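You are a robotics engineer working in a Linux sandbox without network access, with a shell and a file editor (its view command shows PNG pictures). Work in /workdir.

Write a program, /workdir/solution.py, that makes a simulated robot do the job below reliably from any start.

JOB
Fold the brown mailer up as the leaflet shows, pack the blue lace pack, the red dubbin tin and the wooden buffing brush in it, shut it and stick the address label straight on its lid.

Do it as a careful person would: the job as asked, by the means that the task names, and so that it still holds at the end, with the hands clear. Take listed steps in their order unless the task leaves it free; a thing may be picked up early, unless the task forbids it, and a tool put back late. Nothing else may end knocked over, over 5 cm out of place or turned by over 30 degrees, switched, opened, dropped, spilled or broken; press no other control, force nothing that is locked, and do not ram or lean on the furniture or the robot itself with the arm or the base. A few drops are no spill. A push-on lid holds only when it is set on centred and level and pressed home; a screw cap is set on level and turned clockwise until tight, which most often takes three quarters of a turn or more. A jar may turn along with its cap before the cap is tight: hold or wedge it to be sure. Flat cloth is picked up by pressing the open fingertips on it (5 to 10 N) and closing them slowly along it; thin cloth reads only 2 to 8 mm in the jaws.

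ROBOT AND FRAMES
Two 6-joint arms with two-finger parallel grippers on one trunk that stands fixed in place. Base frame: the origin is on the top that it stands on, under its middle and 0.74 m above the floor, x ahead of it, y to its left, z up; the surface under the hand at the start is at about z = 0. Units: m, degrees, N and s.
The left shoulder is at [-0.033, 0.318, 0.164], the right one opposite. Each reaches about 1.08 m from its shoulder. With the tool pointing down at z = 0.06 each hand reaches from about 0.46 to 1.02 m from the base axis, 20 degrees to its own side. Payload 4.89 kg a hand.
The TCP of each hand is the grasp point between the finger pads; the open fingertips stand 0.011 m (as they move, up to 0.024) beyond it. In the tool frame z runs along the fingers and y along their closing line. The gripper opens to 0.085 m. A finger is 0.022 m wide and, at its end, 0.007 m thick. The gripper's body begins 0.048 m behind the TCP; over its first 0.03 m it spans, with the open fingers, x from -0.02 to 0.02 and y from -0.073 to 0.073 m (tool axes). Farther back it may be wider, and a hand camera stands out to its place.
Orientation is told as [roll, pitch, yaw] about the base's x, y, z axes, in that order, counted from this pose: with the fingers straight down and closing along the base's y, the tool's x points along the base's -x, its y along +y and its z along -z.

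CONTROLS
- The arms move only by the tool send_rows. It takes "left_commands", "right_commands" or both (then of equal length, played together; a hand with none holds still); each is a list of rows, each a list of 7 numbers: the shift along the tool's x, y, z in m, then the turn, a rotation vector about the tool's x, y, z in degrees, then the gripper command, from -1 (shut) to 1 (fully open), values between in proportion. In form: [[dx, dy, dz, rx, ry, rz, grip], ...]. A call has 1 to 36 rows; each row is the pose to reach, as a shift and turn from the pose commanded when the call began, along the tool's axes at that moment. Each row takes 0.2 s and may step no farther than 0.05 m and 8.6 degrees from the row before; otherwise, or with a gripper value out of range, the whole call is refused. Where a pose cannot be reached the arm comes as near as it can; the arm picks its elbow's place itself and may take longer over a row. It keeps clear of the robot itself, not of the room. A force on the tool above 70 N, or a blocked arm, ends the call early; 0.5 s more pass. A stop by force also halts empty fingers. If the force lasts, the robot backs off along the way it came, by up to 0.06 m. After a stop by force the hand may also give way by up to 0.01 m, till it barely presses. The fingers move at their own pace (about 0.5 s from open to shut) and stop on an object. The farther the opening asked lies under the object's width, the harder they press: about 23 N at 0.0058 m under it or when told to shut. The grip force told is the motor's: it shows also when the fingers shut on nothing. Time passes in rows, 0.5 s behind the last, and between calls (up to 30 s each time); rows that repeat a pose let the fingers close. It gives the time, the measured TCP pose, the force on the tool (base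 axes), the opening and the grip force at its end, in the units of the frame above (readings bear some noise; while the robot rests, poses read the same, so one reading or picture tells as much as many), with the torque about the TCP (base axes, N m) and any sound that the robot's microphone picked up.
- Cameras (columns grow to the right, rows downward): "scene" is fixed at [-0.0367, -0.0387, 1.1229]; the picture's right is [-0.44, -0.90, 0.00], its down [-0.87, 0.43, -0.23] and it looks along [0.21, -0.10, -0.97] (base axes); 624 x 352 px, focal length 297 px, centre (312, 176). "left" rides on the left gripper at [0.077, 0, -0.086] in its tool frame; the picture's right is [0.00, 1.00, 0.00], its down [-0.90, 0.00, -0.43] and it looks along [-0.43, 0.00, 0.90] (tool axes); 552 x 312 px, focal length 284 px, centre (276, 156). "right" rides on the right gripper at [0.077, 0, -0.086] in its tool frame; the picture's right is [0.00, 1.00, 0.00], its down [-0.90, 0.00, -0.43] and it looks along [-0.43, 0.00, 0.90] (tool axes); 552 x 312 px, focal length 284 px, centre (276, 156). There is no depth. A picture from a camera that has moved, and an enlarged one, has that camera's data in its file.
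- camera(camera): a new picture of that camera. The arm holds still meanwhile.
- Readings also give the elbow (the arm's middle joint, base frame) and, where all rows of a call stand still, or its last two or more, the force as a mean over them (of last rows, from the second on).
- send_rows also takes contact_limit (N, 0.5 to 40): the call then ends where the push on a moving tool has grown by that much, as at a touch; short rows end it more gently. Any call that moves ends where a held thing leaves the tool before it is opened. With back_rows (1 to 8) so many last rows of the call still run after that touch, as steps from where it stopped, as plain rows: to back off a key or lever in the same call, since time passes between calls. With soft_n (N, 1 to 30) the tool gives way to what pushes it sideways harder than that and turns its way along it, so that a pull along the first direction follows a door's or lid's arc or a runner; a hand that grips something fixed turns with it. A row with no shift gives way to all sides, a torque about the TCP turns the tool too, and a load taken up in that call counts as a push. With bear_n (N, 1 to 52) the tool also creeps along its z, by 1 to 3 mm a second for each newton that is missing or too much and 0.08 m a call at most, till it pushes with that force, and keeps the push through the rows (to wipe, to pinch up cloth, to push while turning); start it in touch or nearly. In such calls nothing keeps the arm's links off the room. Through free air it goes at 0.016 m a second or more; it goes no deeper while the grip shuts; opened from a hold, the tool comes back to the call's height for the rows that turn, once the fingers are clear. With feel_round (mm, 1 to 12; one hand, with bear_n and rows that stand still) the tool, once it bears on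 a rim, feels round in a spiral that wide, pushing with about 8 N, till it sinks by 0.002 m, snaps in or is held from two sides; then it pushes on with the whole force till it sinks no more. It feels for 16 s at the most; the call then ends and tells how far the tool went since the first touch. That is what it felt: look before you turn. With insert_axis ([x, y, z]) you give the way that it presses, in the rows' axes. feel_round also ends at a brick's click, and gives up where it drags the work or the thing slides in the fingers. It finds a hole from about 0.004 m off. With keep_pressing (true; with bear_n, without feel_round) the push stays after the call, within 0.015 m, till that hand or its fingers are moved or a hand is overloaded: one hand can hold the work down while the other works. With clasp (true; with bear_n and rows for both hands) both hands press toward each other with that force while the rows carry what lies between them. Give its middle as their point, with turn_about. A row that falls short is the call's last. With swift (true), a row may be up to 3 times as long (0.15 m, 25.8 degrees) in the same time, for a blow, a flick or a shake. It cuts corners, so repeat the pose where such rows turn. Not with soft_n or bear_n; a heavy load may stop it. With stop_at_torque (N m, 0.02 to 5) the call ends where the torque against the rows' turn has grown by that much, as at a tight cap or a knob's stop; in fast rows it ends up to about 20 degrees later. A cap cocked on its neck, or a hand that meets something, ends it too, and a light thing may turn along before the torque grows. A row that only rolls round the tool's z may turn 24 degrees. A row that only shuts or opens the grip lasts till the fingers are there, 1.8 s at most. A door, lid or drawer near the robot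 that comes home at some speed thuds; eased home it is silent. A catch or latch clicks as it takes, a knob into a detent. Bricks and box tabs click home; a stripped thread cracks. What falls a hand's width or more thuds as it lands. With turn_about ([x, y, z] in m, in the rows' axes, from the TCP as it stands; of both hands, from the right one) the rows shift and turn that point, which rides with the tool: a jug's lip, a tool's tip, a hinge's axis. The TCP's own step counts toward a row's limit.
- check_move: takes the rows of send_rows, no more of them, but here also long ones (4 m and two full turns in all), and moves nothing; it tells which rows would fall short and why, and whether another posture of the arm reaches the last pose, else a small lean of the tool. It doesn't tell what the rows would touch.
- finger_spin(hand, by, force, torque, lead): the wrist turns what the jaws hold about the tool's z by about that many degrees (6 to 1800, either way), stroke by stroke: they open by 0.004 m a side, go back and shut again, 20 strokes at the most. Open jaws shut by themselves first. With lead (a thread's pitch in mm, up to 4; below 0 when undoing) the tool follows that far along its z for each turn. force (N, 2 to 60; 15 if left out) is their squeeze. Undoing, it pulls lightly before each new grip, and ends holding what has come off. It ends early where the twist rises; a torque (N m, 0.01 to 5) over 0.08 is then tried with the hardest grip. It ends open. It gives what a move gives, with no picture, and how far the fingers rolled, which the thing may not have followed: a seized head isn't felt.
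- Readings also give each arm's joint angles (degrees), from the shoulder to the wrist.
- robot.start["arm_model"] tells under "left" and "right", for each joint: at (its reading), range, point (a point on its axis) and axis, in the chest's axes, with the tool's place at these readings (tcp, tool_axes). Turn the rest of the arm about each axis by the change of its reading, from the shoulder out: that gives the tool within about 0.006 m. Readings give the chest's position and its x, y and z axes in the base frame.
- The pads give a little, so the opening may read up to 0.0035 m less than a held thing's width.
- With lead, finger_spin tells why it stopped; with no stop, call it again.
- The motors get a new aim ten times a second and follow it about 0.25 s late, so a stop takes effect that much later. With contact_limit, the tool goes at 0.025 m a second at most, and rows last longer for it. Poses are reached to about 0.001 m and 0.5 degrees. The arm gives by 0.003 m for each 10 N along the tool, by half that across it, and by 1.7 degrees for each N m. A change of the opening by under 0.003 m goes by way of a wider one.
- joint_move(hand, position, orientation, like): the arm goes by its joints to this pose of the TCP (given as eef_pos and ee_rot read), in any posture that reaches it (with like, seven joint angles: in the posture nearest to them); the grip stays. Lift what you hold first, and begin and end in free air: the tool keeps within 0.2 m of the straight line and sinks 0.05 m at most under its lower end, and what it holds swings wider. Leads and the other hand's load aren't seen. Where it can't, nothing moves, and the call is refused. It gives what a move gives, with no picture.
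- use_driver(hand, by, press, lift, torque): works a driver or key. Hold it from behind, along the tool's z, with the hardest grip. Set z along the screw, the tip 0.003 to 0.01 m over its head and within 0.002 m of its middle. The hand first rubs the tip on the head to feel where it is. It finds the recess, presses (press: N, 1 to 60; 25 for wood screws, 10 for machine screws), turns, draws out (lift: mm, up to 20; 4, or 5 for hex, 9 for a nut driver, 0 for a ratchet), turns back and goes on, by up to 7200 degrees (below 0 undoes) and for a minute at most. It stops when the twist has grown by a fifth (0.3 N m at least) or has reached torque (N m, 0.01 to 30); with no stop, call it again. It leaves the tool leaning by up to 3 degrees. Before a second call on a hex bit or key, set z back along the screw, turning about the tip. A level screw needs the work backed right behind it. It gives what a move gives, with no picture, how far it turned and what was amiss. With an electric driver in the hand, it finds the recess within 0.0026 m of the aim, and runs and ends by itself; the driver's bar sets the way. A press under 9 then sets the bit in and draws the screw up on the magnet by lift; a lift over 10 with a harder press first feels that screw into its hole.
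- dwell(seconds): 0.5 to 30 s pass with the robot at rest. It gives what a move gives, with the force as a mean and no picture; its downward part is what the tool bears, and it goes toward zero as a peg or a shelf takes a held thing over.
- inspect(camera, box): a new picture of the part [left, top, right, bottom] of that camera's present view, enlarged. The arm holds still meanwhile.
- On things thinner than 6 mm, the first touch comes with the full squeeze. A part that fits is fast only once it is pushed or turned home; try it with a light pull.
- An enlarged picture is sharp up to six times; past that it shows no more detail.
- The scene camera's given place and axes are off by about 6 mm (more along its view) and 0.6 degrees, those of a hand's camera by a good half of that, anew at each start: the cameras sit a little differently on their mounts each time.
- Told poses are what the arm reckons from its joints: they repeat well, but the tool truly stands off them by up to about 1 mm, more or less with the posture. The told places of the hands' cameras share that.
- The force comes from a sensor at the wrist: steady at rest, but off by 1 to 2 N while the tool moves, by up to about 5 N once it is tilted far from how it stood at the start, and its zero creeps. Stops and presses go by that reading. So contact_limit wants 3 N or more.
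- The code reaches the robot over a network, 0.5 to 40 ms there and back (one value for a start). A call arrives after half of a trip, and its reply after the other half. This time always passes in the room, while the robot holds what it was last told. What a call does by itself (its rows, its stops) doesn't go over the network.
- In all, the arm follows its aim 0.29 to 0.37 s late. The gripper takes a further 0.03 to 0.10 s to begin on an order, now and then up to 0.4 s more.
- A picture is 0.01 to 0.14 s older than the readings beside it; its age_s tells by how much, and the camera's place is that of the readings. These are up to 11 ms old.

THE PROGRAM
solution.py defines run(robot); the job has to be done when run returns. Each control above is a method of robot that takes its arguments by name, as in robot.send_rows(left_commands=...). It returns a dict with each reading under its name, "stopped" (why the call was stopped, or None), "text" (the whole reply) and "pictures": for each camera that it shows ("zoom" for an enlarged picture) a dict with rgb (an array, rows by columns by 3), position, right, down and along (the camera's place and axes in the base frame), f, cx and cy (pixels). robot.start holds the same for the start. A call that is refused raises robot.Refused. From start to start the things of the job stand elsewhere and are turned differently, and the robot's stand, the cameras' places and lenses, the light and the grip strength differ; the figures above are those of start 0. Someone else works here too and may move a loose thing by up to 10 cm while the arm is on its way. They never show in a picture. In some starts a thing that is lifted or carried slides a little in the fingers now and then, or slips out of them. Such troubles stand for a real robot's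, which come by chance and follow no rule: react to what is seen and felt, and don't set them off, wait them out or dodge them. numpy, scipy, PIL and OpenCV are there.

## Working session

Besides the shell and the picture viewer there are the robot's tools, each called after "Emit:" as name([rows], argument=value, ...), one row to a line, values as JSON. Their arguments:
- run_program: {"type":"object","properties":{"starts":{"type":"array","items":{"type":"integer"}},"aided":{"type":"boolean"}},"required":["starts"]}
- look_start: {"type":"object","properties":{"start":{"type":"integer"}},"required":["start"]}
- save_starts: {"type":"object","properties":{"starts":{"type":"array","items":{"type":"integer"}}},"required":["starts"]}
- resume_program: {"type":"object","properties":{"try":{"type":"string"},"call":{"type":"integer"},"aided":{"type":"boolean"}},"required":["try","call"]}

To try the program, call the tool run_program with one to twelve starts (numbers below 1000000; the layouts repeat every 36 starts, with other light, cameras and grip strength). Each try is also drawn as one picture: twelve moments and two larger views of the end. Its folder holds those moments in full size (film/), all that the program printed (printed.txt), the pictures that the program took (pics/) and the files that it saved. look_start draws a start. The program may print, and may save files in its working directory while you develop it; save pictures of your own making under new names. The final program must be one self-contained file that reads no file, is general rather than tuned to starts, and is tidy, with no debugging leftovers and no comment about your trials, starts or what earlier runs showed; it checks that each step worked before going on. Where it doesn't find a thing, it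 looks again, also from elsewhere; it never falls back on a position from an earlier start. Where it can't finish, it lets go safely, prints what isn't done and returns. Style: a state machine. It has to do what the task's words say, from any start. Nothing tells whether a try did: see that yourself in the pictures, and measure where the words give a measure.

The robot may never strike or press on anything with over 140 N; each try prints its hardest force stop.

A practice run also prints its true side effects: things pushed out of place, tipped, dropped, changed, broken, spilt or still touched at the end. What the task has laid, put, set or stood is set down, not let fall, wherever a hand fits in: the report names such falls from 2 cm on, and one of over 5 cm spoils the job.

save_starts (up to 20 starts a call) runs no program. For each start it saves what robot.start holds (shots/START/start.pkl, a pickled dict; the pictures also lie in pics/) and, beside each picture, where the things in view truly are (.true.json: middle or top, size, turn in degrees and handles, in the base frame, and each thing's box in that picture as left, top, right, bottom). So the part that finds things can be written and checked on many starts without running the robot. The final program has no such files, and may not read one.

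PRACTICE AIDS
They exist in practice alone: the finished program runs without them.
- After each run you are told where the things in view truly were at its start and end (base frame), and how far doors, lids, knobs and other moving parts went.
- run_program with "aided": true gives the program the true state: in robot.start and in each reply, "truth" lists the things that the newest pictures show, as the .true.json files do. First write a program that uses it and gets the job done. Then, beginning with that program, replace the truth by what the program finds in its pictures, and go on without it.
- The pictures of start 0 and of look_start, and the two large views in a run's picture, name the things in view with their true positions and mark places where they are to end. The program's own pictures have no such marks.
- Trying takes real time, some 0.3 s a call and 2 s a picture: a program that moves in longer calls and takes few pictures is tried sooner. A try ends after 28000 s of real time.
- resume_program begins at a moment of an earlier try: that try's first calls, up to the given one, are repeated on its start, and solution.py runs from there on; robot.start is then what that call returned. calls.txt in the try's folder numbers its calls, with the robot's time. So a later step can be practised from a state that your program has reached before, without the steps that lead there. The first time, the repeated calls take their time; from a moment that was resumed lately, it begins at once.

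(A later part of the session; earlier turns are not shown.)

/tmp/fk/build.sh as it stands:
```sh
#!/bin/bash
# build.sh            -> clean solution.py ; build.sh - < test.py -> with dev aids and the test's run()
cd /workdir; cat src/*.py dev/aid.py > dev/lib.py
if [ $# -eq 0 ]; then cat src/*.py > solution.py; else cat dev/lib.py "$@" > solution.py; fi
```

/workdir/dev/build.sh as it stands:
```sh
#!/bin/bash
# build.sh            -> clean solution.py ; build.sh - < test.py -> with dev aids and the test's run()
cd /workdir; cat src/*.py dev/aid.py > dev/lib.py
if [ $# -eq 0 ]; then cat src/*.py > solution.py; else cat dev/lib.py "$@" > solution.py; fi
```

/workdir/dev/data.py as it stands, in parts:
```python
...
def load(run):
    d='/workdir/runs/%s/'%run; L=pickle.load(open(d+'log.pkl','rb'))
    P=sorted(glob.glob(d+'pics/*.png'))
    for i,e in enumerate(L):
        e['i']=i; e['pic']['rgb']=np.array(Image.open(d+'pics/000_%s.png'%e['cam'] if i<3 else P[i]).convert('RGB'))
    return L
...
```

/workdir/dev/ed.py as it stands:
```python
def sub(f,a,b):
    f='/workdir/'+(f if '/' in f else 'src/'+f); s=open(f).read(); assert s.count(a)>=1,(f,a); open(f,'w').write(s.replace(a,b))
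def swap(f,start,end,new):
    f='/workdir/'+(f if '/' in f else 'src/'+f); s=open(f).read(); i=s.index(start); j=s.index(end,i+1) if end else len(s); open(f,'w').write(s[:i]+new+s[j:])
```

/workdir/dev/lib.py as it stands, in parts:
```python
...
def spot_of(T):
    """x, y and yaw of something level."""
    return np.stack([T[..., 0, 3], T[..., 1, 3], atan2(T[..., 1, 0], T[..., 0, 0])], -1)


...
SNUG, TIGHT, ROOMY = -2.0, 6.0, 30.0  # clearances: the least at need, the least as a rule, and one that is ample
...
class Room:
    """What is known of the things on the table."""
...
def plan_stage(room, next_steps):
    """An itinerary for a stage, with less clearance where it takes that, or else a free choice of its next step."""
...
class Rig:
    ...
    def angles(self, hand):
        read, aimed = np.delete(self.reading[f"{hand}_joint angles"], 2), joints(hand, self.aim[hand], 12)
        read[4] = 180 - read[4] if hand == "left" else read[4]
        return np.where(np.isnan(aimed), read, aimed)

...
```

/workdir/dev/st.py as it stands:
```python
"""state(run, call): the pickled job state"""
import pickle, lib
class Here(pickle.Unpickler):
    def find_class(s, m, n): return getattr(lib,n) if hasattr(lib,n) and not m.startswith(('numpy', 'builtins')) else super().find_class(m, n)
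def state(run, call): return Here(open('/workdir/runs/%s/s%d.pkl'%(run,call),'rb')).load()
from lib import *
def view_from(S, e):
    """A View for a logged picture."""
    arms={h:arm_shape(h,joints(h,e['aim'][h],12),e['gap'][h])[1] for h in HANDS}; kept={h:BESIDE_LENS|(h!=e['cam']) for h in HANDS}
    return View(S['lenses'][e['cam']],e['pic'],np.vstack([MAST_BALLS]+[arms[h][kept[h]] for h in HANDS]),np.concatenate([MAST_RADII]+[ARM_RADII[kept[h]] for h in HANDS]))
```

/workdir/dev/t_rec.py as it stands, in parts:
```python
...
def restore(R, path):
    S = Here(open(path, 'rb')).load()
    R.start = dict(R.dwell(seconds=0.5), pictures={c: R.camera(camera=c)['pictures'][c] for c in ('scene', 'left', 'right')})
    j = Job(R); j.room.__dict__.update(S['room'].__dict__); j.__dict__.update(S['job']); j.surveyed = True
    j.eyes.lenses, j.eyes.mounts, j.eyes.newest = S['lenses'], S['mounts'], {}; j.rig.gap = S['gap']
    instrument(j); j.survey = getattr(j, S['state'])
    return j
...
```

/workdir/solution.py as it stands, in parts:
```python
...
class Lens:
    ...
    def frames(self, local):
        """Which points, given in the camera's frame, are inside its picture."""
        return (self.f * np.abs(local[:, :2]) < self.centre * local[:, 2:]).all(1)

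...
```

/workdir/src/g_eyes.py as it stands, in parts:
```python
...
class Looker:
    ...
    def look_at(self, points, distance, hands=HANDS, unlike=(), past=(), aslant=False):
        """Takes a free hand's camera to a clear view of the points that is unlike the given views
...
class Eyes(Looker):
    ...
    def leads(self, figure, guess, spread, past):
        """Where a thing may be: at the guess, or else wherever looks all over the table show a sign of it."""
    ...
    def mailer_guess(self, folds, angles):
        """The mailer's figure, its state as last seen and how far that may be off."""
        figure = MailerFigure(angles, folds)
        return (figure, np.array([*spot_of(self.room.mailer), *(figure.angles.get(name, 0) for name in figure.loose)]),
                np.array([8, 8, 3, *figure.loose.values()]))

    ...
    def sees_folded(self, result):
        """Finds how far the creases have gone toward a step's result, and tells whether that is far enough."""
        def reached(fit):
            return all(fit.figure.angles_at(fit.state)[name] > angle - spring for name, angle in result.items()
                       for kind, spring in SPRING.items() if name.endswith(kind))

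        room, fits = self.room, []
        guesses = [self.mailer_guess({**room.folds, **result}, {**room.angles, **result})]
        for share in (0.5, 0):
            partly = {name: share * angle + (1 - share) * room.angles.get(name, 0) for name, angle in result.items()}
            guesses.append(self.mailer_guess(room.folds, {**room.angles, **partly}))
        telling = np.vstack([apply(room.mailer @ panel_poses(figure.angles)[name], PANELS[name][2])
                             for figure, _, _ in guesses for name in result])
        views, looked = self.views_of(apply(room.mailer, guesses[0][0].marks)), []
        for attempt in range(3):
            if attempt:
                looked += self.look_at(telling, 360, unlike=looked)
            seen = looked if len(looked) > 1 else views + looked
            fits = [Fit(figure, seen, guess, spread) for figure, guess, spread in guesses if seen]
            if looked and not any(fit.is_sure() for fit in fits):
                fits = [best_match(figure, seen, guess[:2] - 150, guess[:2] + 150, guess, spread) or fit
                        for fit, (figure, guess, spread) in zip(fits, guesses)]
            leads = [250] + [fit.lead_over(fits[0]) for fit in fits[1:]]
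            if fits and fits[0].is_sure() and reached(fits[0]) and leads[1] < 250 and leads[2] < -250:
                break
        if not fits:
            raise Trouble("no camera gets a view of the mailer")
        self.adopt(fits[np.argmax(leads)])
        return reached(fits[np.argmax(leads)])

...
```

View /workdir/pics/m.png

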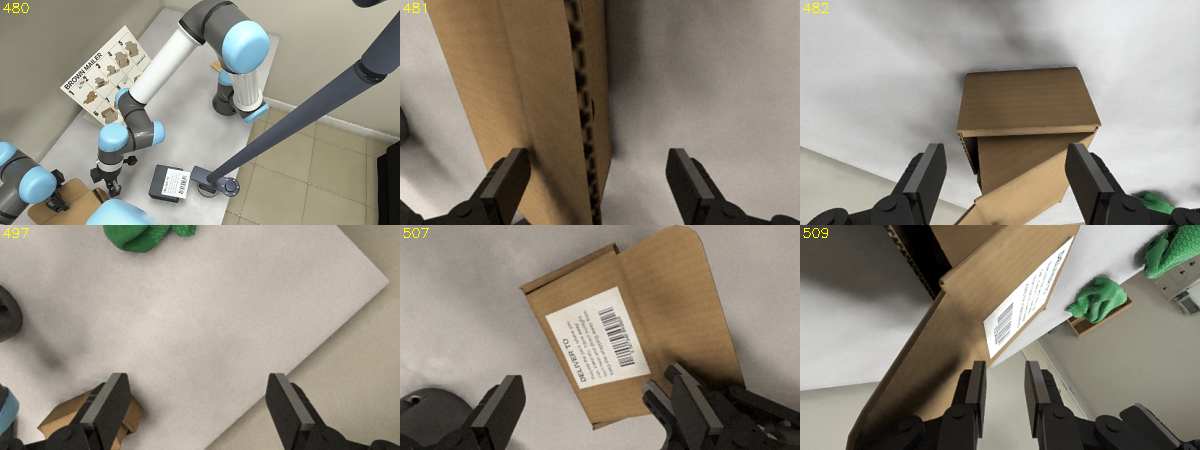

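```bash
cd /workdir/dev; python - <<'E'
from ed import *
sub('g_eyes.py','''        telling = np.vstack(''','''        if "lid" in result:
            guesses.append(self.mailer_guess(room.folds, {**room.angles, "lid": 60, "tuck flap": 0}))
        telling = np.vstack(''')
sub('g_eyes.py','''        for attempt in range(3):
            if attempt:
                looked += self.look_at(telling''','''        for attempt in range("lid" in result, 3):  # the hands that shut the lid are too close to judge it
            if attempt:
                looked += self.look_at(telling''')
sub('g_eyes.py','''and leads[1] < 250 and leads[2] < -250:''','''and max(leads[1:]) < 250 and leads[2] < -250:''')
E
./build.sh; cat > chk.py <<'E'
from st import *
import time
V=lambda v:','.join('%.0f'%x for x in v)
S=Here(open('/tmp/rp/095_start261/151_plan.pkl','rb')).load(); room=S['room']; room.walls[1,0]=1000; room.tight=TIGHT
t=time.time(); it=plan_stage(room,folding_steps); print([(list(r)[0],V(s)) if r else None for r,s in it],room.tight,time.time()-t)
S=Here(open('/tmp/rp/095_start258/455_verify.pkl','rb')).load(); room=S['room']
for lid,tuck in ((0,0),(58,-15),(55,45),(75,45)):
    room.angles.update({'lid':lid,'tuck flap':tuck}); room.tight=TIGHT
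    t=time.time(); it=plan_stage(room,closing_steps); print(lid,tuck,V(spot_of(room.mailer)),[(list(r)[0],V(s)) if r else None for r,s in it],room.tight,time.time()-t)
E
cp /tmp/rp/095_start258/455_verify.pkl rp/455_verify.pkl; cp /tmp/rp/095_start258/440_plan.pkl rp/440_plan.pkl
cat > t_shut.py <<'E'
def run(robot):
    import types
    m = sys.modules[Room.__module__] = types.ModuleType(Room.__module__); m.__dict__.update(globals())
    R = Rec(robot); j = restore(R, '/workdir/dev/rp/455_verify.pkl')
    j.steps['label'] = j.finish
    j.run()
E
export OMP_NUM_THREADS=1; (timeout 200 python fake.py 6 > /tmp/f6.txt 2>&1 &); timeout 200 python chk.py; sleep 1; cat /tmp/f6.txt
```

```text
[('left front ear', '324,122,154'), ('left front ear', '324,202,262'), ('right front ear', '304,122,310'), ('right front ear', '304,122,310')] 6.0 16.71729326248169
0 0 400,287,59 [('lid', '400,287,59'), ('label', '400,287,59'), ('smoothing', '400,287,59')] 6.0 20.060673236846924
58 -15 400,287,59 [('lid', '400,287,59'), ('label', '400,287,59'), ('smoothing', '400,287,59')] 6.0 20.775579690933228
55 45 400,287,59 [('lid', '300,147,107'), ('label', '300,147,107'), ('smoothing', '300,147,107')] 6.0 24.19302463531494
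75 45 400,287,59 [('lid', '320,207,131'), ('label', '320,207,131'), ('smoothing', '320,207,131')] 6.0 26.077762842178345
```

```bash
cd /workdir/dev; export OMP_NUM_THREADS=1; timeout 100 python replay.py 095_start261 | head -1 | cut -c1-400 & 
sleep 1; for i in $(seq 100); do if [ -s /tmp/f6.txt ]; then break; fi; sleep 1; done; cat /tmp/f6.txt | cut -c1-600; for i in $(seq 60); do if [ /tmp/rp/095_start261/42_plan.pkl -nt chk.py ]; then break; fi; sleep 1; done; sleep 1; pkill -f replay.py
```

```text
   snapped (8, 'left')
6: r@141,-209,134 l@130,-234,124 FRl374 r>370,-214,88 LIr150 r>330,-94,76 BAr85 r>390,186,76 EAl245 r>450,286,-92 EAl245 SIl254 SIr254 r>450,286,-68 PIr219 PIr0 PIr0 WIl0 r>450,226,52 WIl0 SHl0 PEr526 SMl0 sim 628 cpu 183
```

```bash
cd /workdir/dev; python - <<'E'
from st import *
V=lambda v:','.join('%.0f'%x for x in v)
import os,time; p='/tmp/rp/095_start261/42_plan.pkl'; print(time.time()-os.path.getmtime(p))
room=Here(open(p,'rb')).load()['room']; print(room.walls,{n:V(spot_of(f)) for n,f in room.frames.items()})
E
./build.sh; cp ../solution.py /tmp/sol_v2.py; python -m pyflakes ../solution.py 2>&1 | head; pgrep -fa python
```

```text
55.795828104019165
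[[-445. -950.]
 [1000. 1065.]] {'leaflet': '-166,332,88', 'board': '221,735,123', 'feeder': '167,-42,95', 'label': '167,-42,95', 'lace pack': '144,683,28', 'dubbin tin': '223,730,-10', 'buffing brush': '295,784,36'}
python3.13: No module named pyflakes
```

Emit:
run_program(starts=[264,265,266,267,268,269,270,271,272,273,274,275])

```text
start 264: the program ran to its end; ended at 923 s after 524 calls; force stops 0; side effects: none; picture: runs/101_start264/film.png
truly, at the start (base frame, m): brown mailer middle [0.253, 0.41, 0.002], turned 110.0 degrees; blue lace pack middle [0.04, 0.871, 0.018], turned -124.0 degrees; brown mailer inside top [0.25, 0.409, 0.003], turned 110.0 degrees; red dubbin tin middle [0.115, 0.822, 0.018], turned -128.0 degrees; wooden buffing brush middle [0.196, 0.782, 0.019], turned -117.0 degrees; address label middle [0.211, 0.016, 0.075], turned 69.0 degrees; goods board middle [0.118, 0.827, 0.005], turned -120.0 degrees; brown mailer right inner wall middle [0.177, 0.622, 0.002], turned to 0.0 degrees (shut 90.0, open 0.0); brown mailer right wall top middle [0.191, 0.583, 0.002], turned to 0.0 degrees (shut 90.0, open 0.0); brown mailer left inner wall middle [0.33, 0.199, 0.002], turned to 0.0 degrees (shut 90.0, open 0.0); brown mailer right outer wall middle [0.205, 0.544, 0.002], turned to -0.0 degrees (shut 90.0, open 0.0); label feeder middle [0.177, 0.029, 0.038], turned 69.0 degrees; brown mailer right front ear middle [0.301, 0.562, 0.002], turned to -0.0 degrees (shut 90.0, open 0.0); brown mailer left wall top middle [0.316, 0.238, 0.002], turned to 0.0 degrees (shut 90.0, open 0.0); brown mailer right back ear middle [0.12, 0.497, 0.002], turned to 0.0 degrees (shut 90.0, open 0.0); brown mailer left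 outer wall middle [0.302, 0.277, 0.002], turned to -0.0 degrees (shut 90.0, open 0.0)
truly, at the end (base frame, m): address label middle [0.343, -0.199, 0.078], turned -11.0 degrees; brown mailer lid middle [0.329, -0.198, 0.076], turned to 91.3 degrees (shut 90.0, open 0.0); brown mailer right wall top middle [0.427, -0.217, 0.079], turned to 87.1 degrees (shut 90.0, open 0.0); brown mailer left wall top middle [0.23, -0.179, 0.079], turned to 88.1 degrees (shut 90.0, open 0.0); brown mailer back wall middle [0.34, -0.141, 0.04], turned to 91.0 degrees (shut 90.0, open 0.0); brown mailer right lid wing middle [0.419, -0.214, 0.047], turned to 90.1 degrees (shut 90.0, open 0.0); brown mailer tuck flap middle [0.318, -0.253, 0.039], turned to 88.4 degrees (shut 90.0, open 0.0); brown mailer front wall middle [0.317, -0.256, 0.04], turned to 89.2 degrees (shut 90.0, open 0.0); brown mailer right inner wall middle [0.423, -0.216, 0.041], turned to 92.4 degrees (shut 90.0, open 0.0); brown mailer right outer wall middle [0.43, -0.218, 0.04], turned to 89.7 degrees (shut 90.0, open 0.0); brown mailer left lid wing middle [0.239, -0.178, 0.047], turned to 89.9 degrees (shut 90.0, open 0.0); brown mailer right front ear middle [0.421, -0.249, 0.039], turned to 89.5 degrees (shut 90.0, open 0.0); brown mailer left inner wall middle [0.234, -0.179, 0.041], turned to 91.4 degrees (shut 90.0, open 0.0); brown mailer left outer wall middle [0.227, -0.178, 0.04], turned to 89.7 degrees (shut 90.0, open 0.0); label feeder middle [0.177, 0.029, 0.038], turned 69.0 degrees
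truly, parts that move: brown mailer right inner wall turns from 90 (shut) to 0 (open) degrees: 0 at the start, 0 to 109.8 on the way, 92.4 at the end; brown mailer right wall top turns from 90 (shut) to 0 (open) degrees: 0 at the start, -0.8 to 95.9 on the way, 87.1 at the end; brown mailer left inner wall turns from 90 (shut) to 0 (open) degrees: 0 at the start, 0 to 109.7 on the way, 91.4 at the end; brown mailer right outer wall turns from 90 (shut) to 0 (open) degrees: -0 at the start, -0.2 to 90.3 on the way, 89.7 at the end; brown mailer right front ear turns from 90 (shut) to 0 (open) degrees: -0 at the start, -14.3 to 90 on the way, 89.5 at the end; brown mailer left wall top turns from 90 (shut) to 0 (open) degrees: 0 at the start, -0.1 to 96.7 on the way, 88.1 at the end; brown mailer right back ear turns from 90 (shut) to 0 (open) degrees: 0 at the start, -29.9 to 90 on the way, 89.5 at the end; brown mailer left outer wall turns from 90 (shut) to 0 (open) degrees: -0 at the start, -0 to 90.3 on the way, 89.7 at the end
The parcel is packed, shut and labelled.

start 265: the program ran to its end; ended at 1024 s after 540 calls; force stops 0; side effects: none; picture: runs/101_start265/film.png
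truly, at the start (base frame, m): brown mailer middle [0.199, -0.214, 0.002], turned -157.0 degrees; blue lace pack middle [0.19, -0.811, 0.018], turned 37.0 degrees; brown mailer inside top [0.2, -0.218, 0.003], turned -157.0 degrees; red dubbin tin middle [0.135, -0.74, 0.018], turned 33.0 degrees; wooden buffing brush middle [0.072, -0.675, 0.019], turned 44.0 degrees; address label middle [0.114, 0.091, 0.075], turned -83.0 degrees; brown mailer left inner wall middle [0.406, -0.126, 0.002], turned to 0.0 degrees (shut 90.0, open 0.0); brown mailer left wall top middle [0.368, -0.142, 0.002], turned to 0.0 degrees (shut 90.0, open 0.0); brown mailer left front ear middle [0.278, -0.076, 0.002], turned to -0.0 degrees (shut 90.0, open 0.0); brown mailer left outer wall middle [0.329, -0.159, 0.002], turned to -0.0 degrees (shut 90.0, open 0.0); goods board middle [0.131, -0.743, 0.005], turned 41.0 degrees; brown mailer left back ear middle [0.352, -0.253, 0.002], turned to 0.0 degrees (shut 90.0, open 0.0); mailer leaflet middle [0.584, -0.293, 0.133], turned -88.0 degrees; label feeder middle [0.151, 0.095, 0.038], turned -83.0 degrees; brown mailer front wall middle [0.161, -0.124, 0.002], turned to 0.0 degrees (shut 90.0, open 0.0); brown mailer back wall middle [0.237, -0.304, 0.002], turned to -0.0 degrees (shut 90.0, open 0.0)
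truly, at the end (base frame, m): address label middle [0.432, 0.22, 0.078], turned 53.0 degrees; brown mailer lid middle [0.425, 0.209, 0.076], turned to 91.3 degrees (shut 90.0, open 0.0); brown mailer right wall top middle [0.486, 0.289, 0.079], turned to 86.8 degrees (shut 90.0, open 0.0); brown mailer left wall top middle [0.365, 0.129, 0.079], turned to 82.9 degrees (shut 90.0, open 0.0); brown mailer back wall middle [0.379, 0.244, 0.04], turned to 91.0 degrees (shut 90.0, open 0.0); brown mailer right lid wing middle [0.48, 0.284, 0.047], turned to 89.6 degrees (shut 90.0, open 0.0); brown mailer tuck flap middle [0.47, 0.175, 0.039], turned to 88.4 degrees (shut 90.0, open 0.0); brown mailer front wall middle [0.473, 0.173, 0.04], turned to 89.3 degrees (shut 90.0, open 0.0); brown mailer right inner wall middle [0.484, 0.286, 0.041], turned to 92.6 degrees (shut 90.0, open 0.0); brown mailer right outer wall middle [0.488, 0.291, 0.04], turned to 89.7 degrees (shut 90.0, open 0.0); brown mailer left lid wing middle [0.368, 0.137, 0.047], turned to 89.4 degrees (shut 90.0, open 0.0); brown mailer left inner wall middle [0.367, 0.132, 0.041], turned to 96.5 degrees (shut 90.0, open 0.0); brown mailer left outer wall middle [0.363, 0.127, 0.04], turned to 89.7 degrees (shut 90.0, open 0.0); label feeder middle [0.15, 0.095, 0.038], turned -83.0 degrees; mailer leaflet middle [0.584, -0.293, 0.133], turned -88.0 degrees
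truly, parts that move: brown mailer left inner wall turns from 90 (shut) to 0 (open) degrees: 0 at the start, 0 to 110.7 on the way, 96.5 at the end; brown mailer left wall top turns from 90 (shut) to 0 (open) degrees: 0 at the start, -0.8 to 90.5 on the way, 82.9 at the end; brown mailer left front ear turns from 90 (shut) to 0 (open) degrees: -0 at the start, -30.9 to 90 on the way, 89.5 at the end; brown mailer left outer wall turns from 90 (shut) to 0 (open) degrees: -0 at the start, -0 to 90.3 on the way, 89.7 at the end; brown mailer left back ear turns from 90 (shut) to 0 (open) degrees: 0 at the start, -32.3 to 90 on the way, 89.5 at the end; brown mailer front wall turns from 90 (shut) to 0 (open) degrees: 0 at the start, 0 to 148 on the way, 89.3 at the end; brown mailer back wall turns from 90 (shut) to 0 (open) degrees: -0 at the start, -0 to 149.2 on the way, 91 at the end; brown mailer right front ear turns from 90 (shut) to 0 (open) degrees: -0 at the start, -30.9 to 90 on the way, 89.5 at the end
pick: the dubbin tin is not between the fingers
verify: the step 'pack' did not work
The parcel is packed, shut and labelled.

start 266: the program ran to its end; ended at 848 s after 480 calls; force stops 0; side effects: none; picture: runs/101_start266/film.png
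truly, at the start (base frame, m): brown mailer middle [0.251, 0.335, 0.002], turned 74.0 degrees; blue lace pack middle [0.153, 0.829, 0.018], turned 160.0 degrees; brown mailer inside top [0.247, 0.336, 0.003], turned 74.0 degrees; red dubbin tin middle [0.125, 0.744, 0.018], turned 156.0 degrees; wooden buffing brush middle [0.105, 0.656, 0.019], turned 167.0 degrees; address label middle [0.175, -0.095, 0.075], turned 88.0 degrees; goods board middle [0.129, 0.742, 0.005], turned 164.0 degrees; brown mailer left front ear middle [0.309, 0.187, 0.002], turned to -0.0 degrees (shut 90.0, open 0.0); brown mailer right inner wall middle [0.313, 0.551, 0.002], turned to 0.0 degrees (shut 90.0, open 0.0); brown mailer left inner wall middle [0.189, 0.119, 0.002], turned to 0.0 degrees (shut 90.0, open 0.0); brown mailer left wall top middle [0.2, 0.158, 0.002], turned to 0.0 degrees (shut 90.0, open 0.0); label feeder middle [0.138, -0.094, 0.038], turned 88.0 degrees; brown mailer right wall top middle [0.301, 0.512, 0.002], turned to 0.0 degrees (shut 90.0, open 0.0); brown mailer left outer wall middle [0.212, 0.198, 0.002], turned to -0.0 degrees (shut 90.0, open 0.0); brown mailer right outer wall middle [0.29, 0.472, 0.002], turned to -0.0 degrees (shut 90.0, open 0.0); brown mailer front wall middle [0.344, 0.308, 0.002], turned to 0.0 degrees (shut 90.0, open 0.0)
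truly, at the end (base frame, m): address label middle [0.348, 0.093, 0.078], turned 3.0 degrees; brown mailer lid middle [0.332, 0.089, 0.076], turned to 91.3 degrees (shut 90.0, open 0.0); brown mailer right wall top middle [0.432, 0.095, 0.079], turned to 86.6 degrees (shut 90.0, open 0.0); brown mailer left wall top middle [0.232, 0.083, 0.079], turned to 87.2 degrees (shut 90.0, open 0.0); brown mailer back wall middle [0.328, 0.147, 0.04], turned to 91.0 degrees (shut 90.0, open 0.0); brown mailer right lid wing middle [0.424, 0.096, 0.047], turned to 89.4 degrees (shut 90.0, open 0.0); brown mailer tuck flap middle [0.335, 0.033, 0.039], turned to 88.4 degrees (shut 90.0, open 0.0); brown mailer front wall middle [0.335, 0.029, 0.04], turned to 89.3 degrees (shut 90.0, open 0.0); brown mailer right inner wall middle [0.428, 0.094, 0.041], turned to 92.8 degrees (shut 90.0, open 0.0); brown mailer right outer wall middle [0.435, 0.095, 0.04], turned to 89.7 degrees (shut 90.0, open 0.0); brown mailer left lid wing middle [0.239, 0.086, 0.047], turned to 89.4 degrees (shut 90.0, open 0.0); brown mailer left inner wall middle [0.236, 0.083, 0.041], turned to 92.2 degrees (shut 90.0, open 0.0); brown mailer left outer wall middle [0.228, 0.083, 0.04], turned to 89.7 degrees (shut 90.0, open 0.0); label feeder middle [0.138, -0.094, 0.038], turned 88.0 degrees
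truly, parts that move: brown mailer left front ear turns from 90 (shut) to 0 (open) degrees: -0 at the start, -29.8 to 89.6 on the way, 89.5 at the end; brown mailer right inner wall turns from 90 (shut) to 0 (open) degrees: 0 at the start, 0 to 109.8 on the way, 92.8 at the end; brown mailer left inner wall turns from 90 (shut) to 0 (open) degrees: 0 at the start, 0 to 109.3 on the way, 92.2 at the end; brown mailer left wall top turns from 90 (shut) to 0 (open) degrees: 0 at the start, -0.1 to 92.7 on the way, 87.2 at the end; brown mailer right wall top turns from 90 (shut) to 0 (open) degrees: 0 at the start, -0.8 to 91.1 on the way, 86.6 at the end; brown mailer left outer wall turns from 90 (shut) to 0 (open) degrees: -0 at the start, -0.1 to 90.3 on the way, 89.7 at the end; brown mailer right outer wall turns from 90 (shut) to 0 (open) degrees: -0 at the start, -0.1 to 90.3 on the way, 89.7 at the end; brown mailer front wall turns from 90 (shut) to 0 (open) degrees: 0 at the start, 0 to 147.8 on the way, 89.3 at the end
The parcel is packed, shut and labelled.

start 267: the program ran to its end; ended at 942 s after 531 calls; force stops 0; side effects: none; picture: runs/101_start267/film.png
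truly, at the start (base frame, m): brown mailer middle [0.238, 0.384, 0.002], turned 88.0 degrees; blue lace pack middle [0.176, 0.921, 0.018], turned 144.0 degrees; brown mailer inside top [0.234, 0.384, 0.003], turned 88.0 degrees; red dubbin tin middle [0.123, 0.848, 0.018], turned 140.0 degrees; wooden buffing brush middle [0.079, 0.769, 0.019], turned 151.0 degrees; address label middle [0.213, 0.009, 0.075], turned 109.0 degrees; goods board middle [0.128, 0.845, 0.005], turned 148.0 degrees; brown mailer right inner wall middle [0.247, 0.608, 0.002], turned to 0.0 degrees (shut 90.0, open 0.0); brown mailer right wall top middle [0.246, 0.567, 0.002], turned to 0.0 degrees (shut 90.0, open 0.0); brown mailer right outer wall middle [0.244, 0.525, 0.002], turned to -0.0 degrees (shut 90.0, open 0.0); brown mailer right back ear middle [0.147, 0.514, 0.002], turned to 0.0 degrees (shut 90.0, open 0.0); brown mailer left front ear middle [0.328, 0.253, 0.002], turned to -0.0 degrees (shut 90.0, open 0.0); brown mailer right lid wing middle [0.05, 0.513, 0.002], turned to 0.0 degrees (shut 90.0, open 0.0); brown mailer left inner wall middle [0.228, 0.159, 0.002], turned to 0.0 degrees (shut 90.0, open 0.0); label feeder middle [0.178, -0.003, 0.038], turned 109.0 degrees; brown mailer right front ear middle [0.339, 0.506, 0.002], turned to -0.0 degrees (shut 90.0, open 0.0)
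truly, at the end (base frame, m): address label middle [0.333, -0.135, 0.078], turned 2.0 degrees; brown mailer lid middle [0.318, -0.137, 0.076], turned to 91.3 degrees (shut 90.0, open 0.0); brown mailer right wall top middle [0.418, -0.134, 0.079], turned to 87.2 degrees (shut 90.0, open 0.0); brown mailer left wall top middle [0.218, -0.139, 0.079], turned to 86.2 degrees (shut 90.0, open 0.0); brown mailer back wall middle [0.316, -0.079, 0.04], turned to 91.0 degrees (shut 90.0, open 0.0); brown mailer right lid wing middle [0.409, -0.133, 0.047], turned to 90.7 degrees (shut 90.0, open 0.0); brown mailer tuck flap middle [0.319, -0.193, 0.039], turned to 88.4 degrees (shut 90.0, open 0.0); brown mailer front wall middle [0.319, -0.196, 0.04], turned to 89.3 degrees (shut 90.0, open 0.0); brown mailer right inner wall middle [0.414, -0.134, 0.041], turned to 92.3 degrees (shut 90.0, open 0.0); brown mailer right outer wall middle [0.421, -0.134, 0.04], turned to 89.7 degrees (shut 90.0, open 0.0); brown mailer left lid wing middle [0.226, -0.137, 0.047], turned to 90.2 degrees (shut 90.0, open 0.0); brown mailer right front ear middle [0.419, -0.167, 0.039], turned to 89.5 degrees (shut 90.0, open 0.0); brown mailer left inner wall middle [0.221, -0.139, 0.041], turned to 93.2 degrees (shut 90.0, open 0.0); brown mailer left outer wall middle [0.214, -0.139, 0.04], turned to 89.7 degrees (shut 90.0, open 0.0); label feeder middle [0.179, -0.004, 0.038], turned 109.0 degrees
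truly, parts that move: brown mailer right inner wall turns from 90 (shut) to 0 (open) degrees: 0 at the start, 0 to 101.9 on the way, 92.3 at the end; brown mailer right wall top turns from 90 (shut) to 0 (open) degrees: 0 at the start, 0 to 98.5 on the way, 87.2 at the end; brown mailer right outer wall turns from 90 (shut) to 0 (open) degrees: -0 at the start, -0.1 to 90.3 on the way, 89.7 at the end; brown mailer right back ear turns from 90 (shut) to 0 (open) degrees: 0 at the start, -31.6 to 90 on the way, 89.5 at the end; brown mailer left front ear turns from 90 (shut) to 0 (open) degrees: -0 at the start, -27.9 to 90 on the way, 89.5 at the end; brown mailer right lid wing turns from 90 (shut) to 0 (open) degrees: 0 at the start, 0 to 157 on the way, 90.7 at the end; brown mailer left inner wall turns from 90 (shut) to 0 (open) degrees: 0 at the start, 0 to 109.1 on the way, 93.2 at the end; brown mailer right front ear turns from 90 (shut) to 0 (open) degrees: -0 at the start, -27.9 to 90 on the way, 89.5 at the end
The parcel is packed, shut and labelled.

start 268: the program ran to its end; ended at 844 s after 479 calls; force stops 0; side effects: none; picture: runs/101_start268/film.png
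truly, at the start (base frame, m): brown mailer middle [0.224, 0.304, 0.002], turned 119.0 degrees; blue lace pack middle [0.148, 0.81, 0.018], turned 156.0 degrees; brown mailer inside top [0.22, 0.303, 0.003], turned 119.0 degrees; red dubbin tin middle [0.112, 0.727, 0.018], turned 152.0 degrees; address label middle [0.211, -0.099, 0.075], turned 101.0 degrees; goods board middle [0.117, 0.725, 0.005], turned 160.0 degrees; brown mailer left inner wall middle [0.332, 0.107, 0.002], turned to 0.0 degrees (shut 90.0, open 0.0); brown mailer left wall top middle [0.312, 0.143, 0.002], turned to 0.0 degrees (shut 90.0, open 0.0); brown mailer right front ear middle [0.247, 0.462, 0.002], turned to -0.0 degrees (shut 90.0, open 0.0); brown mailer left front ear middle [0.369, 0.24, 0.002], turned to -0.0 degrees (shut 90.0, open 0.0)
truly, at the end (base frame, m): address label middle [0.354, 0.116, 0.078], turned 22.0 degrees; brown mailer lid middle [0.341, 0.108, 0.076], turned to 91.3 degrees (shut 90.0, open 0.0); brown mailer right wall top middle [0.434, 0.146, 0.079], turned to 87.0 degrees (shut 90.0, open 0.0); brown mailer left wall top middle [0.249, 0.07, 0.079], turned to 86.1 degrees (shut 90.0, open 0.0); brown mailer back wall middle [0.319, 0.162, 0.04], turned to 91.0 degrees (shut 90.0, open 0.0); brown mailer right lid wing middle [0.426, 0.145, 0.047], turned to 89.3 degrees (shut 90.0, open 0.0); brown mailer tuck flap middle [0.363, 0.056, 0.039], turned to 88.4 degrees (shut 90.0, open 0.0); brown mailer front wall middle [0.364, 0.053, 0.04], turned to 89.3 degrees (shut 90.0, open 0.0); brown mailer right inner wall middle [0.431, 0.145, 0.041], turned to 92.4 degrees (shut 90.0, open 0.0); brown mailer right outer wall middle [0.437, 0.147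, 0.04], turned to 89.7 degrees (shut 90.0, open 0.0); brown mailer left lid wing middle [0.255, 0.075, 0.047], turned to 89.5 degrees (shut 90.0, open 0.0); brown mailer left inner wall middle [0.252, 0.071, 0.041], turned to 93.4 degrees (shut 90.0, open 0.0); brown mailer left outer wall middle [0.246, 0.069, 0.04], turned to 89.7 degrees (shut 90.0, open 0.0); label feeder middle [0.175, -0.105, 0.038], turned 101.0 degrees
truly, parts that move: brown mailer left inner wall turns from 90 (shut) to 0 (open) degrees: 0 at the start, 0 to 109.4 on the way, 93.4 at the end; brown mailer left wall top turns from 90 (shut) to 0 (open) degrees: 0 at the start, 0 to 92.4 on the way, 86.1 at the end; brown mailer right front ear turns from 90 (shut) to 0 (open) degrees: -0 at the start, -27.9 to 90 on the way, 89.5 at the end; brown mailer left front ear turns from 90 (shut) to 0 (open) degrees: -0 at the start, -27.9 to 90 on the way, 89.5 at the end; brown mailer front wall turns from 90 (shut) to 0 (open) degrees: 0 at the start, 0 to 147.3 on the way, 89.3 at the end; brown mailer left outer wall turns from 90 (shut) to 0 (open) degrees: -0 at the start, -0 to 90.3 on the way, 89.7 at the end; brown mailer left back ear turns from 90 (shut) to 0 (open) degrees: 0 at the start, -28.4 to 89.6 on the way, 89.5 at the end; brown mailer back wall turns from 90 (shut) to 0 (open) degrees: -0 at the start, -0.4 to 148.3 on the way, 91 at the end
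The parcel is packed, shut and labelled.

start 269: the program ran to its end; ended at 893 s after 506 calls; force stops 0; side effects: none; picture: runs/101_start269/film.png
truly, at the start (base frame, m): brown mailer middle [0.232, 0.3, 0.002], turned 63.0 degrees; blue lace pack middle [0.109, 0.738, 0.018], turned -97.0 degrees; brown mailer inside top [0.228, 0.302, 0.003], turned 63.0 degrees; red dubbin tin middle [0.199, 0.727, 0.018], turned -101.0 degrees; wooden buffing brush middle [0.289, 0.727, 0.019], turned -90.0 degrees; address label middle [0.203, -0.062, 0.075], turned 68.0 degrees; brown mailer left front ear middle [0.26, 0.144, 0.002], turned to -0.0 degrees (shut 90.0, open 0.0); label feeder middle [0.168, -0.049, 0.038], turned 68.0 degrees; brown mailer front wall middle [0.318, 0.256, 0.002], turned to 0.0 degrees (shut 90.0, open 0.0); goods board middle [0.199, 0.732, 0.005], turned -93.0 degrees; brown mailer left outer wall middle [0.167, 0.174, 0.002], turned to -0.0 degrees (shut 90.0, open 0.0); brown mailer left wall top middle [0.148, 0.136, 0.002], turned to 0.0 degrees (shut 90.0, open 0.0); brown mailer left inner wall middle [0.13, 0.099, 0.002], turned to 0.0 degrees (shut 90.0, open 0.0); brown mailer right front ear middle [0.375, 0.369, 0.002], turned to -0.0 degrees (shut 90.0, open 0.0)
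truly, at the end (base frame, m): address label middle [0.352, 0.107, 0.078], turned 0.0 degrees; brown mailer lid middle [0.335, 0.104, 0.076], turned to 91.3 degrees (shut 90.0, open 0.0); brown mailer right wall top middle [0.435, 0.105, 0.079], turned to 86.2 degrees (shut 90.0, open 0.0); brown mailer left wall top middle [0.235, 0.104, 0.079], turned to 90.2 degrees (shut 90.0, open 0.0); brown mailer right lid wing middle [0.427, 0.106, 0.047], turned to 89.5 degrees (shut 90.0, open 0.0); brown mailer back wall middle [0.335, 0.163, 0.04], turned to 91.0 degrees (shut 90.0, open 0.0); brown mailer tuck flap middle [0.335, 0.048, 0.039], turned to 88.4 degrees (shut 90.0, open 0.0); brown mailer front wall middle [0.335, 0.045, 0.04], turned to 89.3 degrees (shut 90.0, open 0.0); brown mailer right inner wall middle [0.432, 0.104, 0.041], turned to 93.3 degrees (shut 90.0, open 0.0); brown mailer right outer wall middle [0.439, 0.105, 0.04], turned to 89.7 degrees (shut 90.0, open 0.0); brown mailer left lid wing middle [0.243, 0.106, 0.047], turned to 89.5 degrees (shut 90.0, open 0.0); brown mailer left inner wall middle [0.239, 0.104, 0.041], turned to 89.3 degrees (shut 90.0, open 0.0); brown mailer left outer wall middle [0.232, 0.104, 0.04], turned to 89.7 degrees (shut 90.0, open 0.0); label feeder middle [0.168, -0.049, 0.038], turned 68.0 degrees
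truly, parts that move: brown mailer left front ear turns from 90 (shut) to 0 (open) degrees: -0 at the start, -29.6 to 90 on the way, 89.5 at the end; brown mailer front wall turns from 90 (shut) to 0 (open) degrees: 0 at the start, 0 to 147.7 on the way, 89.3 at the end; brown mailer left outer wall turns from 90 (shut) to 0 (open) degrees: -0 at the start, -0 to 90.3 on the way, 89.7 at the end; brown mailer left wall top turns from 90 (shut) to 0 (open) degrees: 0 at the start, -0.2 to 97.8 on the way, 90.2 at the end; brown mailer left inner wall turns from 90 (shut) to 0 (open) degrees: 0 at the start, 0 to 109.7 on the way, 89.3 at the end; brown mailer right front ear turns from 90 (shut) to 0 (open) degrees: -0 at the start, -29.6 to 90 on the way, 89.5 at the end; brown mailer right outer wall turns from 90 (shut) to 0 (open) degrees: -0 at the start, -0.1 to 90.3 on the way, 89.7 at the end; brown mailer right wall top turns from 90 (shut) to 0 (open) degrees: 0 at the start, 0 to 96.3 on the way, 86.2 at the end
The parcel is packed, shut and labelled.

start 270: the program ran to its end; ended at 1032 s after 545 calls; force stops 0; side effects: none; picture: runs/101_start270/film.png
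truly, at the start (base frame, m): brown mailer middle [0.11, -0.203, 0.002], turned -119.0 degrees; blue lace pack middle [0.047, -0.714, 0.018], turned -58.0 degrees; brown mailer inside top [0.114, -0.205, 0.003], turned -119.0 degrees; red dubbin tin middle [0.123, -0.666, 0.018], turned -62.0 degrees; wooden buffing brush middle [0.193, -0.609, 0.019], turned -51.0 degrees; address label middle [0.035, 0.141, 0.075], turned -74.0 degrees; mailer leaflet middle [0.532, -0.223, 0.133], turned -91.0 degrees; brown mailer left lid wing middle [0.338, -0.19, 0.002], turned to 0.0 degrees (shut 90.0, open 0.0); goods board middle [0.12, -0.662, 0.005], turned -54.0 degrees; brown mailer left back ear middle [0.256, -0.138, 0.002], turned to 0.0 degrees (shut 90.0, open 0.0); brown mailer tuck flap middle [0.361, -0.34, 0.002], turned to -0.0 degrees (shut 90.0, open 0.0); brown mailer lid middle [0.28, -0.296, 0.002], turned to -0.0 degrees (shut 90.0, open 0.0); brown mailer left inner wall middle [0.219, -0.005, 0.002], turned to 0.0 degrees (shut 90.0, open 0.0); brown mailer left wall top middle [0.199, -0.042, 0.002], turned to 0.0 degrees (shut 90.0, open 0.0)
truly, at the end (base frame, m): address label middle [0.403, 0.166, 0.078], turned -148.0 degrees; brown mailer lid middle [0.415, 0.175, 0.076], turned to 91.7 degrees (shut 90.0, open 0.0); brown mailer right wall top middle [0.329, 0.124, 0.079], turned to 89.5 degrees (shut 90.0, open 0.0); brown mailer left wall top middle [0.5, 0.228, 0.079], turned to 88.1 degrees (shut 90.0, open 0.0); brown mailer right lid wing middle [0.338, 0.126, 0.047], turned to 92.6 degrees (shut 90.0, open 0.0); brown mailer back wall middle [0.445, 0.126, 0.04], turned to 90.6 degrees (shut 90.0, open 0.0); brown mailer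 tuck flap middle [0.385, 0.224, 0.039], turned to 87.9 degrees (shut 90.0, open 0.0); brown mailer front wall middle [0.383, 0.226, 0.04], turned to 89.3 degrees (shut 90.0, open 0.0); brown mailer right inner wall middle [0.332, 0.126, 0.041], turned to 90.0 degrees (shut 90.0, open 0.0); brown mailer right outer wall middle [0.326, 0.122, 0.04], turned to 89.7 degrees (shut 90.0, open 0.0); brown mailer left lid wing middle [0.494, 0.221, 0.047], turned to 90.7 degrees (shut 90.0, open 0.0); brown mailer left inner wall middle [0.497, 0.226, 0.041], turned to 91.3 degrees (shut 90.0, open 0.0); brown mailer left outer wall middle [0.503, 0.229, 0.04], turned to 89.7 degrees (shut 90.0, open 0.0); label feeder middle [0.07, 0.151, 0.038], turned -74.0 degrees; mailer leaflet middle [0.532, -0.223, 0.133], turned -91.0 degrees
truly, parts that move: brown mailer left lid wing turns from 90 (shut) to 0 (open) degrees: 0 at the start, -4.7 to 157.6 on the way, 90.7 at the end; brown mailer left back ear turns from 90 (shut) to 0 (open) degrees: 0 at the start, -42.8 to 90 on the way, 89.5 at the end; brown mailer tuck flap turns from 90 (shut) to 0 (open) degrees: -0 at the start, -0 to 117.3 on the way, 87.9 at the end; brown mailer lid turns from 90 (shut) to 0 (open) degrees: -0 at the start, -0.1 to 91.7 on the way, 91.7 at the end; brown mailer left inner wall turns from 90 (shut) to 0 (open) degrees: 0 at the start, 0 to 109.8 on the way, 91.3 at the end; brown mailer left wall top turns from 90 (shut) to 0 (open) degrees: 0 at the start, 0 to 98.7 on the way, 88.1 at the end; brown mailer left outer wall turns from 90 (shut) to 0 (open) degrees: -0 at the start, -0 to 90.3 on the way, 89.7 at the end; brown mailer left front ear turns from 90 (shut) to 0 (open) degrees: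 -0 at the start, -28 to 90 on the way, 89.5 at the end
The parcel is packed, shut and labelled.

start 271: the program ran to its end; ended at 1027 s after 541 calls; force stops 0; side effects: none; picture: runs/101_start271/film.png
truly, at the start (base frame, m): brown mailer middle [-0.002, -0.199, 0.002], turned -108.0 degrees; blue lace pack middle [0.161, -0.599, 0.018], turned -95.0 degrees; brown mailer inside top [0.002, -0.2, 0.003], turned -108.0 degrees; red dubbin tin middle [0.251, -0.606, 0.018], turned -99.0 degrees; wooden buffing brush middle [0.341, -0.603, 0.019], turned -88.0 degrees; address label middle [0.065, 0.129, 0.075], turned -69.0 degrees; mailer leaflet middle [0.505, -0.258, 0.133], turned -86.0 degrees; goods board middle [0.251, -0.601, 0.005], turned -91.0 degrees; brown mailer left lid wing middle [0.219, -0.144, 0.002], turned to 0.0 degrees (shut 90.0, open 0.0); brown mailer left back ear middle [0.129, -0.108, 0.002], turned to 0.0 degrees (shut 90.0, open 0.0); brown mailer tuck flap middle [0.27, -0.288, 0.002], turned to -0.0 degrees (shut 90.0, open 0.0); brown mailer lid middle [0.182, -0.259, 0.002], turned to -0.0 degrees (shut 90.0, open 0.0); label feeder middle [0.1, 0.142, 0.038], turned -69.0 degrees
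truly, at the end (base frame, m): address label middle [0.502, 0.235, 0.078], turned -173.0 degrees; brown mailer lid middle [0.513, 0.237, 0.076], turned to 91.4 degrees (shut 90.0, open 0.0); brown mailer right wall top middle [0.414, 0.226, 0.079], turned to 89.6 degrees (shut 90.0, open 0.0); brown mailer left wall top middle [0.613, 0.249, 0.079], turned to 88.1 degrees (shut 90.0, open 0.0); brown mailer back wall middle [0.52, 0.18, 0.04], turned to 90.9 degrees (shut 90.0, open 0.0); brown mailer right lid wing middle [0.423, 0.225, 0.047], turned to 92.0 degrees (shut 90.0, open 0.0); brown mailer tuck flap middle [0.506, 0.294, 0.039], turned to 88.3 degrees (shut 90.0, open 0.0); brown mailer front wall middle [0.506, 0.297, 0.04], turned to 89.3 degrees (shut 90.0, open 0.0); brown mailer right inner wall middle [0.417, 0.226, 0.041], turned to 89.8 degrees (shut 90.0, open 0.0); brown mailer right outer wall middle [0.41, 0.225, 0.04], turned to 89.7 degrees (shut 90.0, open 0.0); brown mailer left lid wing middle [0.603, 0.246, 0.047], turned to 93.5 degrees (shut 90.0, open 0.0); brown mailer left inner wall middle [0.609, 0.249, 0.041], turned to 91.3 degrees (shut 90.0, open 0.0); brown mailer left outer wall middle [0.616, 0.25, 0.04], turned to 89.7 degrees (shut 90.0, open 0.0); mailer leaflet middle [0.505, -0.258, 0.133], turned -86.0 degrees; label feeder middle [0.1, 0.142, 0.038], turned -69.0 degrees
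truly, parts that move: brown mailer left lid wing turns from 90 (shut) to 0 (open) degrees: 0 at the start, 0 to 162 on the way, 93.5 at the end; brown mailer left back ear turns from 90 (shut) to 0 (open) degrees: 0 at the start, -40 to 90 on the way, 89.5 at the end; brown mailer tuck flap turns from 90 (shut) to 0 (open) degrees: -0 at the start, -0 to 115.2 on the way, 88.3 at the end; brown mailer lid turns from 90 (shut) to 0 (open) degrees: -0 at the start, -0 to 91.4 on the way, 91.4 at the end; brown mailer left front ear turns from 90 (shut) to 0 (open) degrees: -0 at the start, -27.9 to 90 on the way, 89.5 at the end; brown mailer left inner wall turns from 90 (shut) to 0 (open) degrees: 0 at the start, 0 to 109.9 on the way, 91.3 at the end; brown mailer left outer wall turns from 90 (shut) to 0 (open) degrees: -0 at the start, -0 to 90.3 on the way, 89.7 at the end; brown mailer right lid wing turns from 90 (shut) to 0 (open) degrees: 0 at the start, 0 to 159.1 on the way, 92 at the end
The parcel is packed, shut and labelled.

start 272: the program ran to its end; ended at 985 s after 554 calls; force stops 0; side effects: none; picture: runs/101_start272/film.png
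truly, at the start (base frame, m): brown mailer middle [0.259, 0.375, 0.002], turned 101.0 degrees; blue lace pack middle [0.206, 0.73, 0.018], turned 80.0 degrees; brown mailer inside top [0.255, 0.375, 0.003], turned 101.0 degrees; red dubbin tin middle [0.117, 0.744, 0.018], turned 76.0 degrees; wooden buffing brush middle [0.027, 0.749, 0.019], turned 87.0 degrees; address label middle [0.184, -0.078, 0.075], turned 105.0 degrees; goods board middle [0.117, 0.739, 0.005], turned 84.0 degrees; brown mailer right inner wall middle [0.218, 0.597, 0.002], turned to 0.0 degrees (shut 90.0, open 0.0); brown mailer left inner wall middle [0.3, 0.154, 0.002], turned to 0.0 degrees (shut 90.0, open 0.0); brown mailer right wall top middle [0.225, 0.556, 0.002], turned to 0.0 degrees (shut 90.0, open 0.0); brown mailer left wall top middle [0.293, 0.195, 0.002], turned to 0.0 degrees (shut 90.0, open 0.0); brown mailer right front ear middle [0.33, 0.517, 0.002], turned to -0.0 degrees (shut 90.0, open 0.0); brown mailer left front ear middle [0.377, 0.269, 0.002], turned to -0.0 degrees (shut 90.0, open 0.0); brown mailer right outer wall middle [0.233, 0.515, 0.002], turned to -0.0 degrees (shut 90.0, open 0.0); brown mailer left outer wall middle [0.285, 0.236, 0.002], turned to -0.0 degrees (shut 90.0, open 0.0); label feeder middle [0.148, -0.087, 0.038], turned 105.0 degrees
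truly, at the end (base frame, m): address label middle [0.331, 0.087, 0.078], turned 0.0 degrees; brown mailer lid middle [0.315, 0.083, 0.076], turned to 91.3 degrees (shut 90.0, open 0.0); brown mailer right wall top middle [0.415, 0.081, 0.079], turned to 86.7 degrees (shut 90.0, open 0.0); brown mailer left wall top middle [0.215, 0.085, 0.079], turned to 86.7 degrees (shut 90.0, open 0.0); brown mailer back wall middle [0.316, 0.141, 0.04], turned to 91.0 degrees (shut 90.0, open 0.0); brown mailer right lid wing middle [0.407, 0.083, 0.047], turned to 89.3 degrees (shut 90.0, open 0.0); brown mailer tuck flap middle [0.314, 0.027, 0.039], turned to 88.4 degrees (shut 90.0, open 0.0); brown mailer front wall middle [0.314, 0.024, 0.04], turned to 89.3 degrees (shut 90.0, open 0.0); brown mailer right inner wall middle [0.411, 0.081, 0.041], turned to 92.8 degrees (shut 90.0, open 0.0); brown mailer right outer wall middle [0.418, 0.081, 0.04], turned to 89.7 degrees (shut 90.0, open 0.0); brown mailer left lid wing middle [0.223, 0.087, 0.047], turned to 89.3 degrees (shut 90.0, open 0.0); brown mailer left inner wall middle [0.219, 0.085, 0.041], turned to 92.8 degrees (shut 90.0, open 0.0); brown mailer left outer wall middle [0.211, 0.085, 0.04], turned to 89.7 degrees (shut 90.0, open 0.0); label feeder middle [0.148, -0.087, 0.038], turned 106.0 degrees
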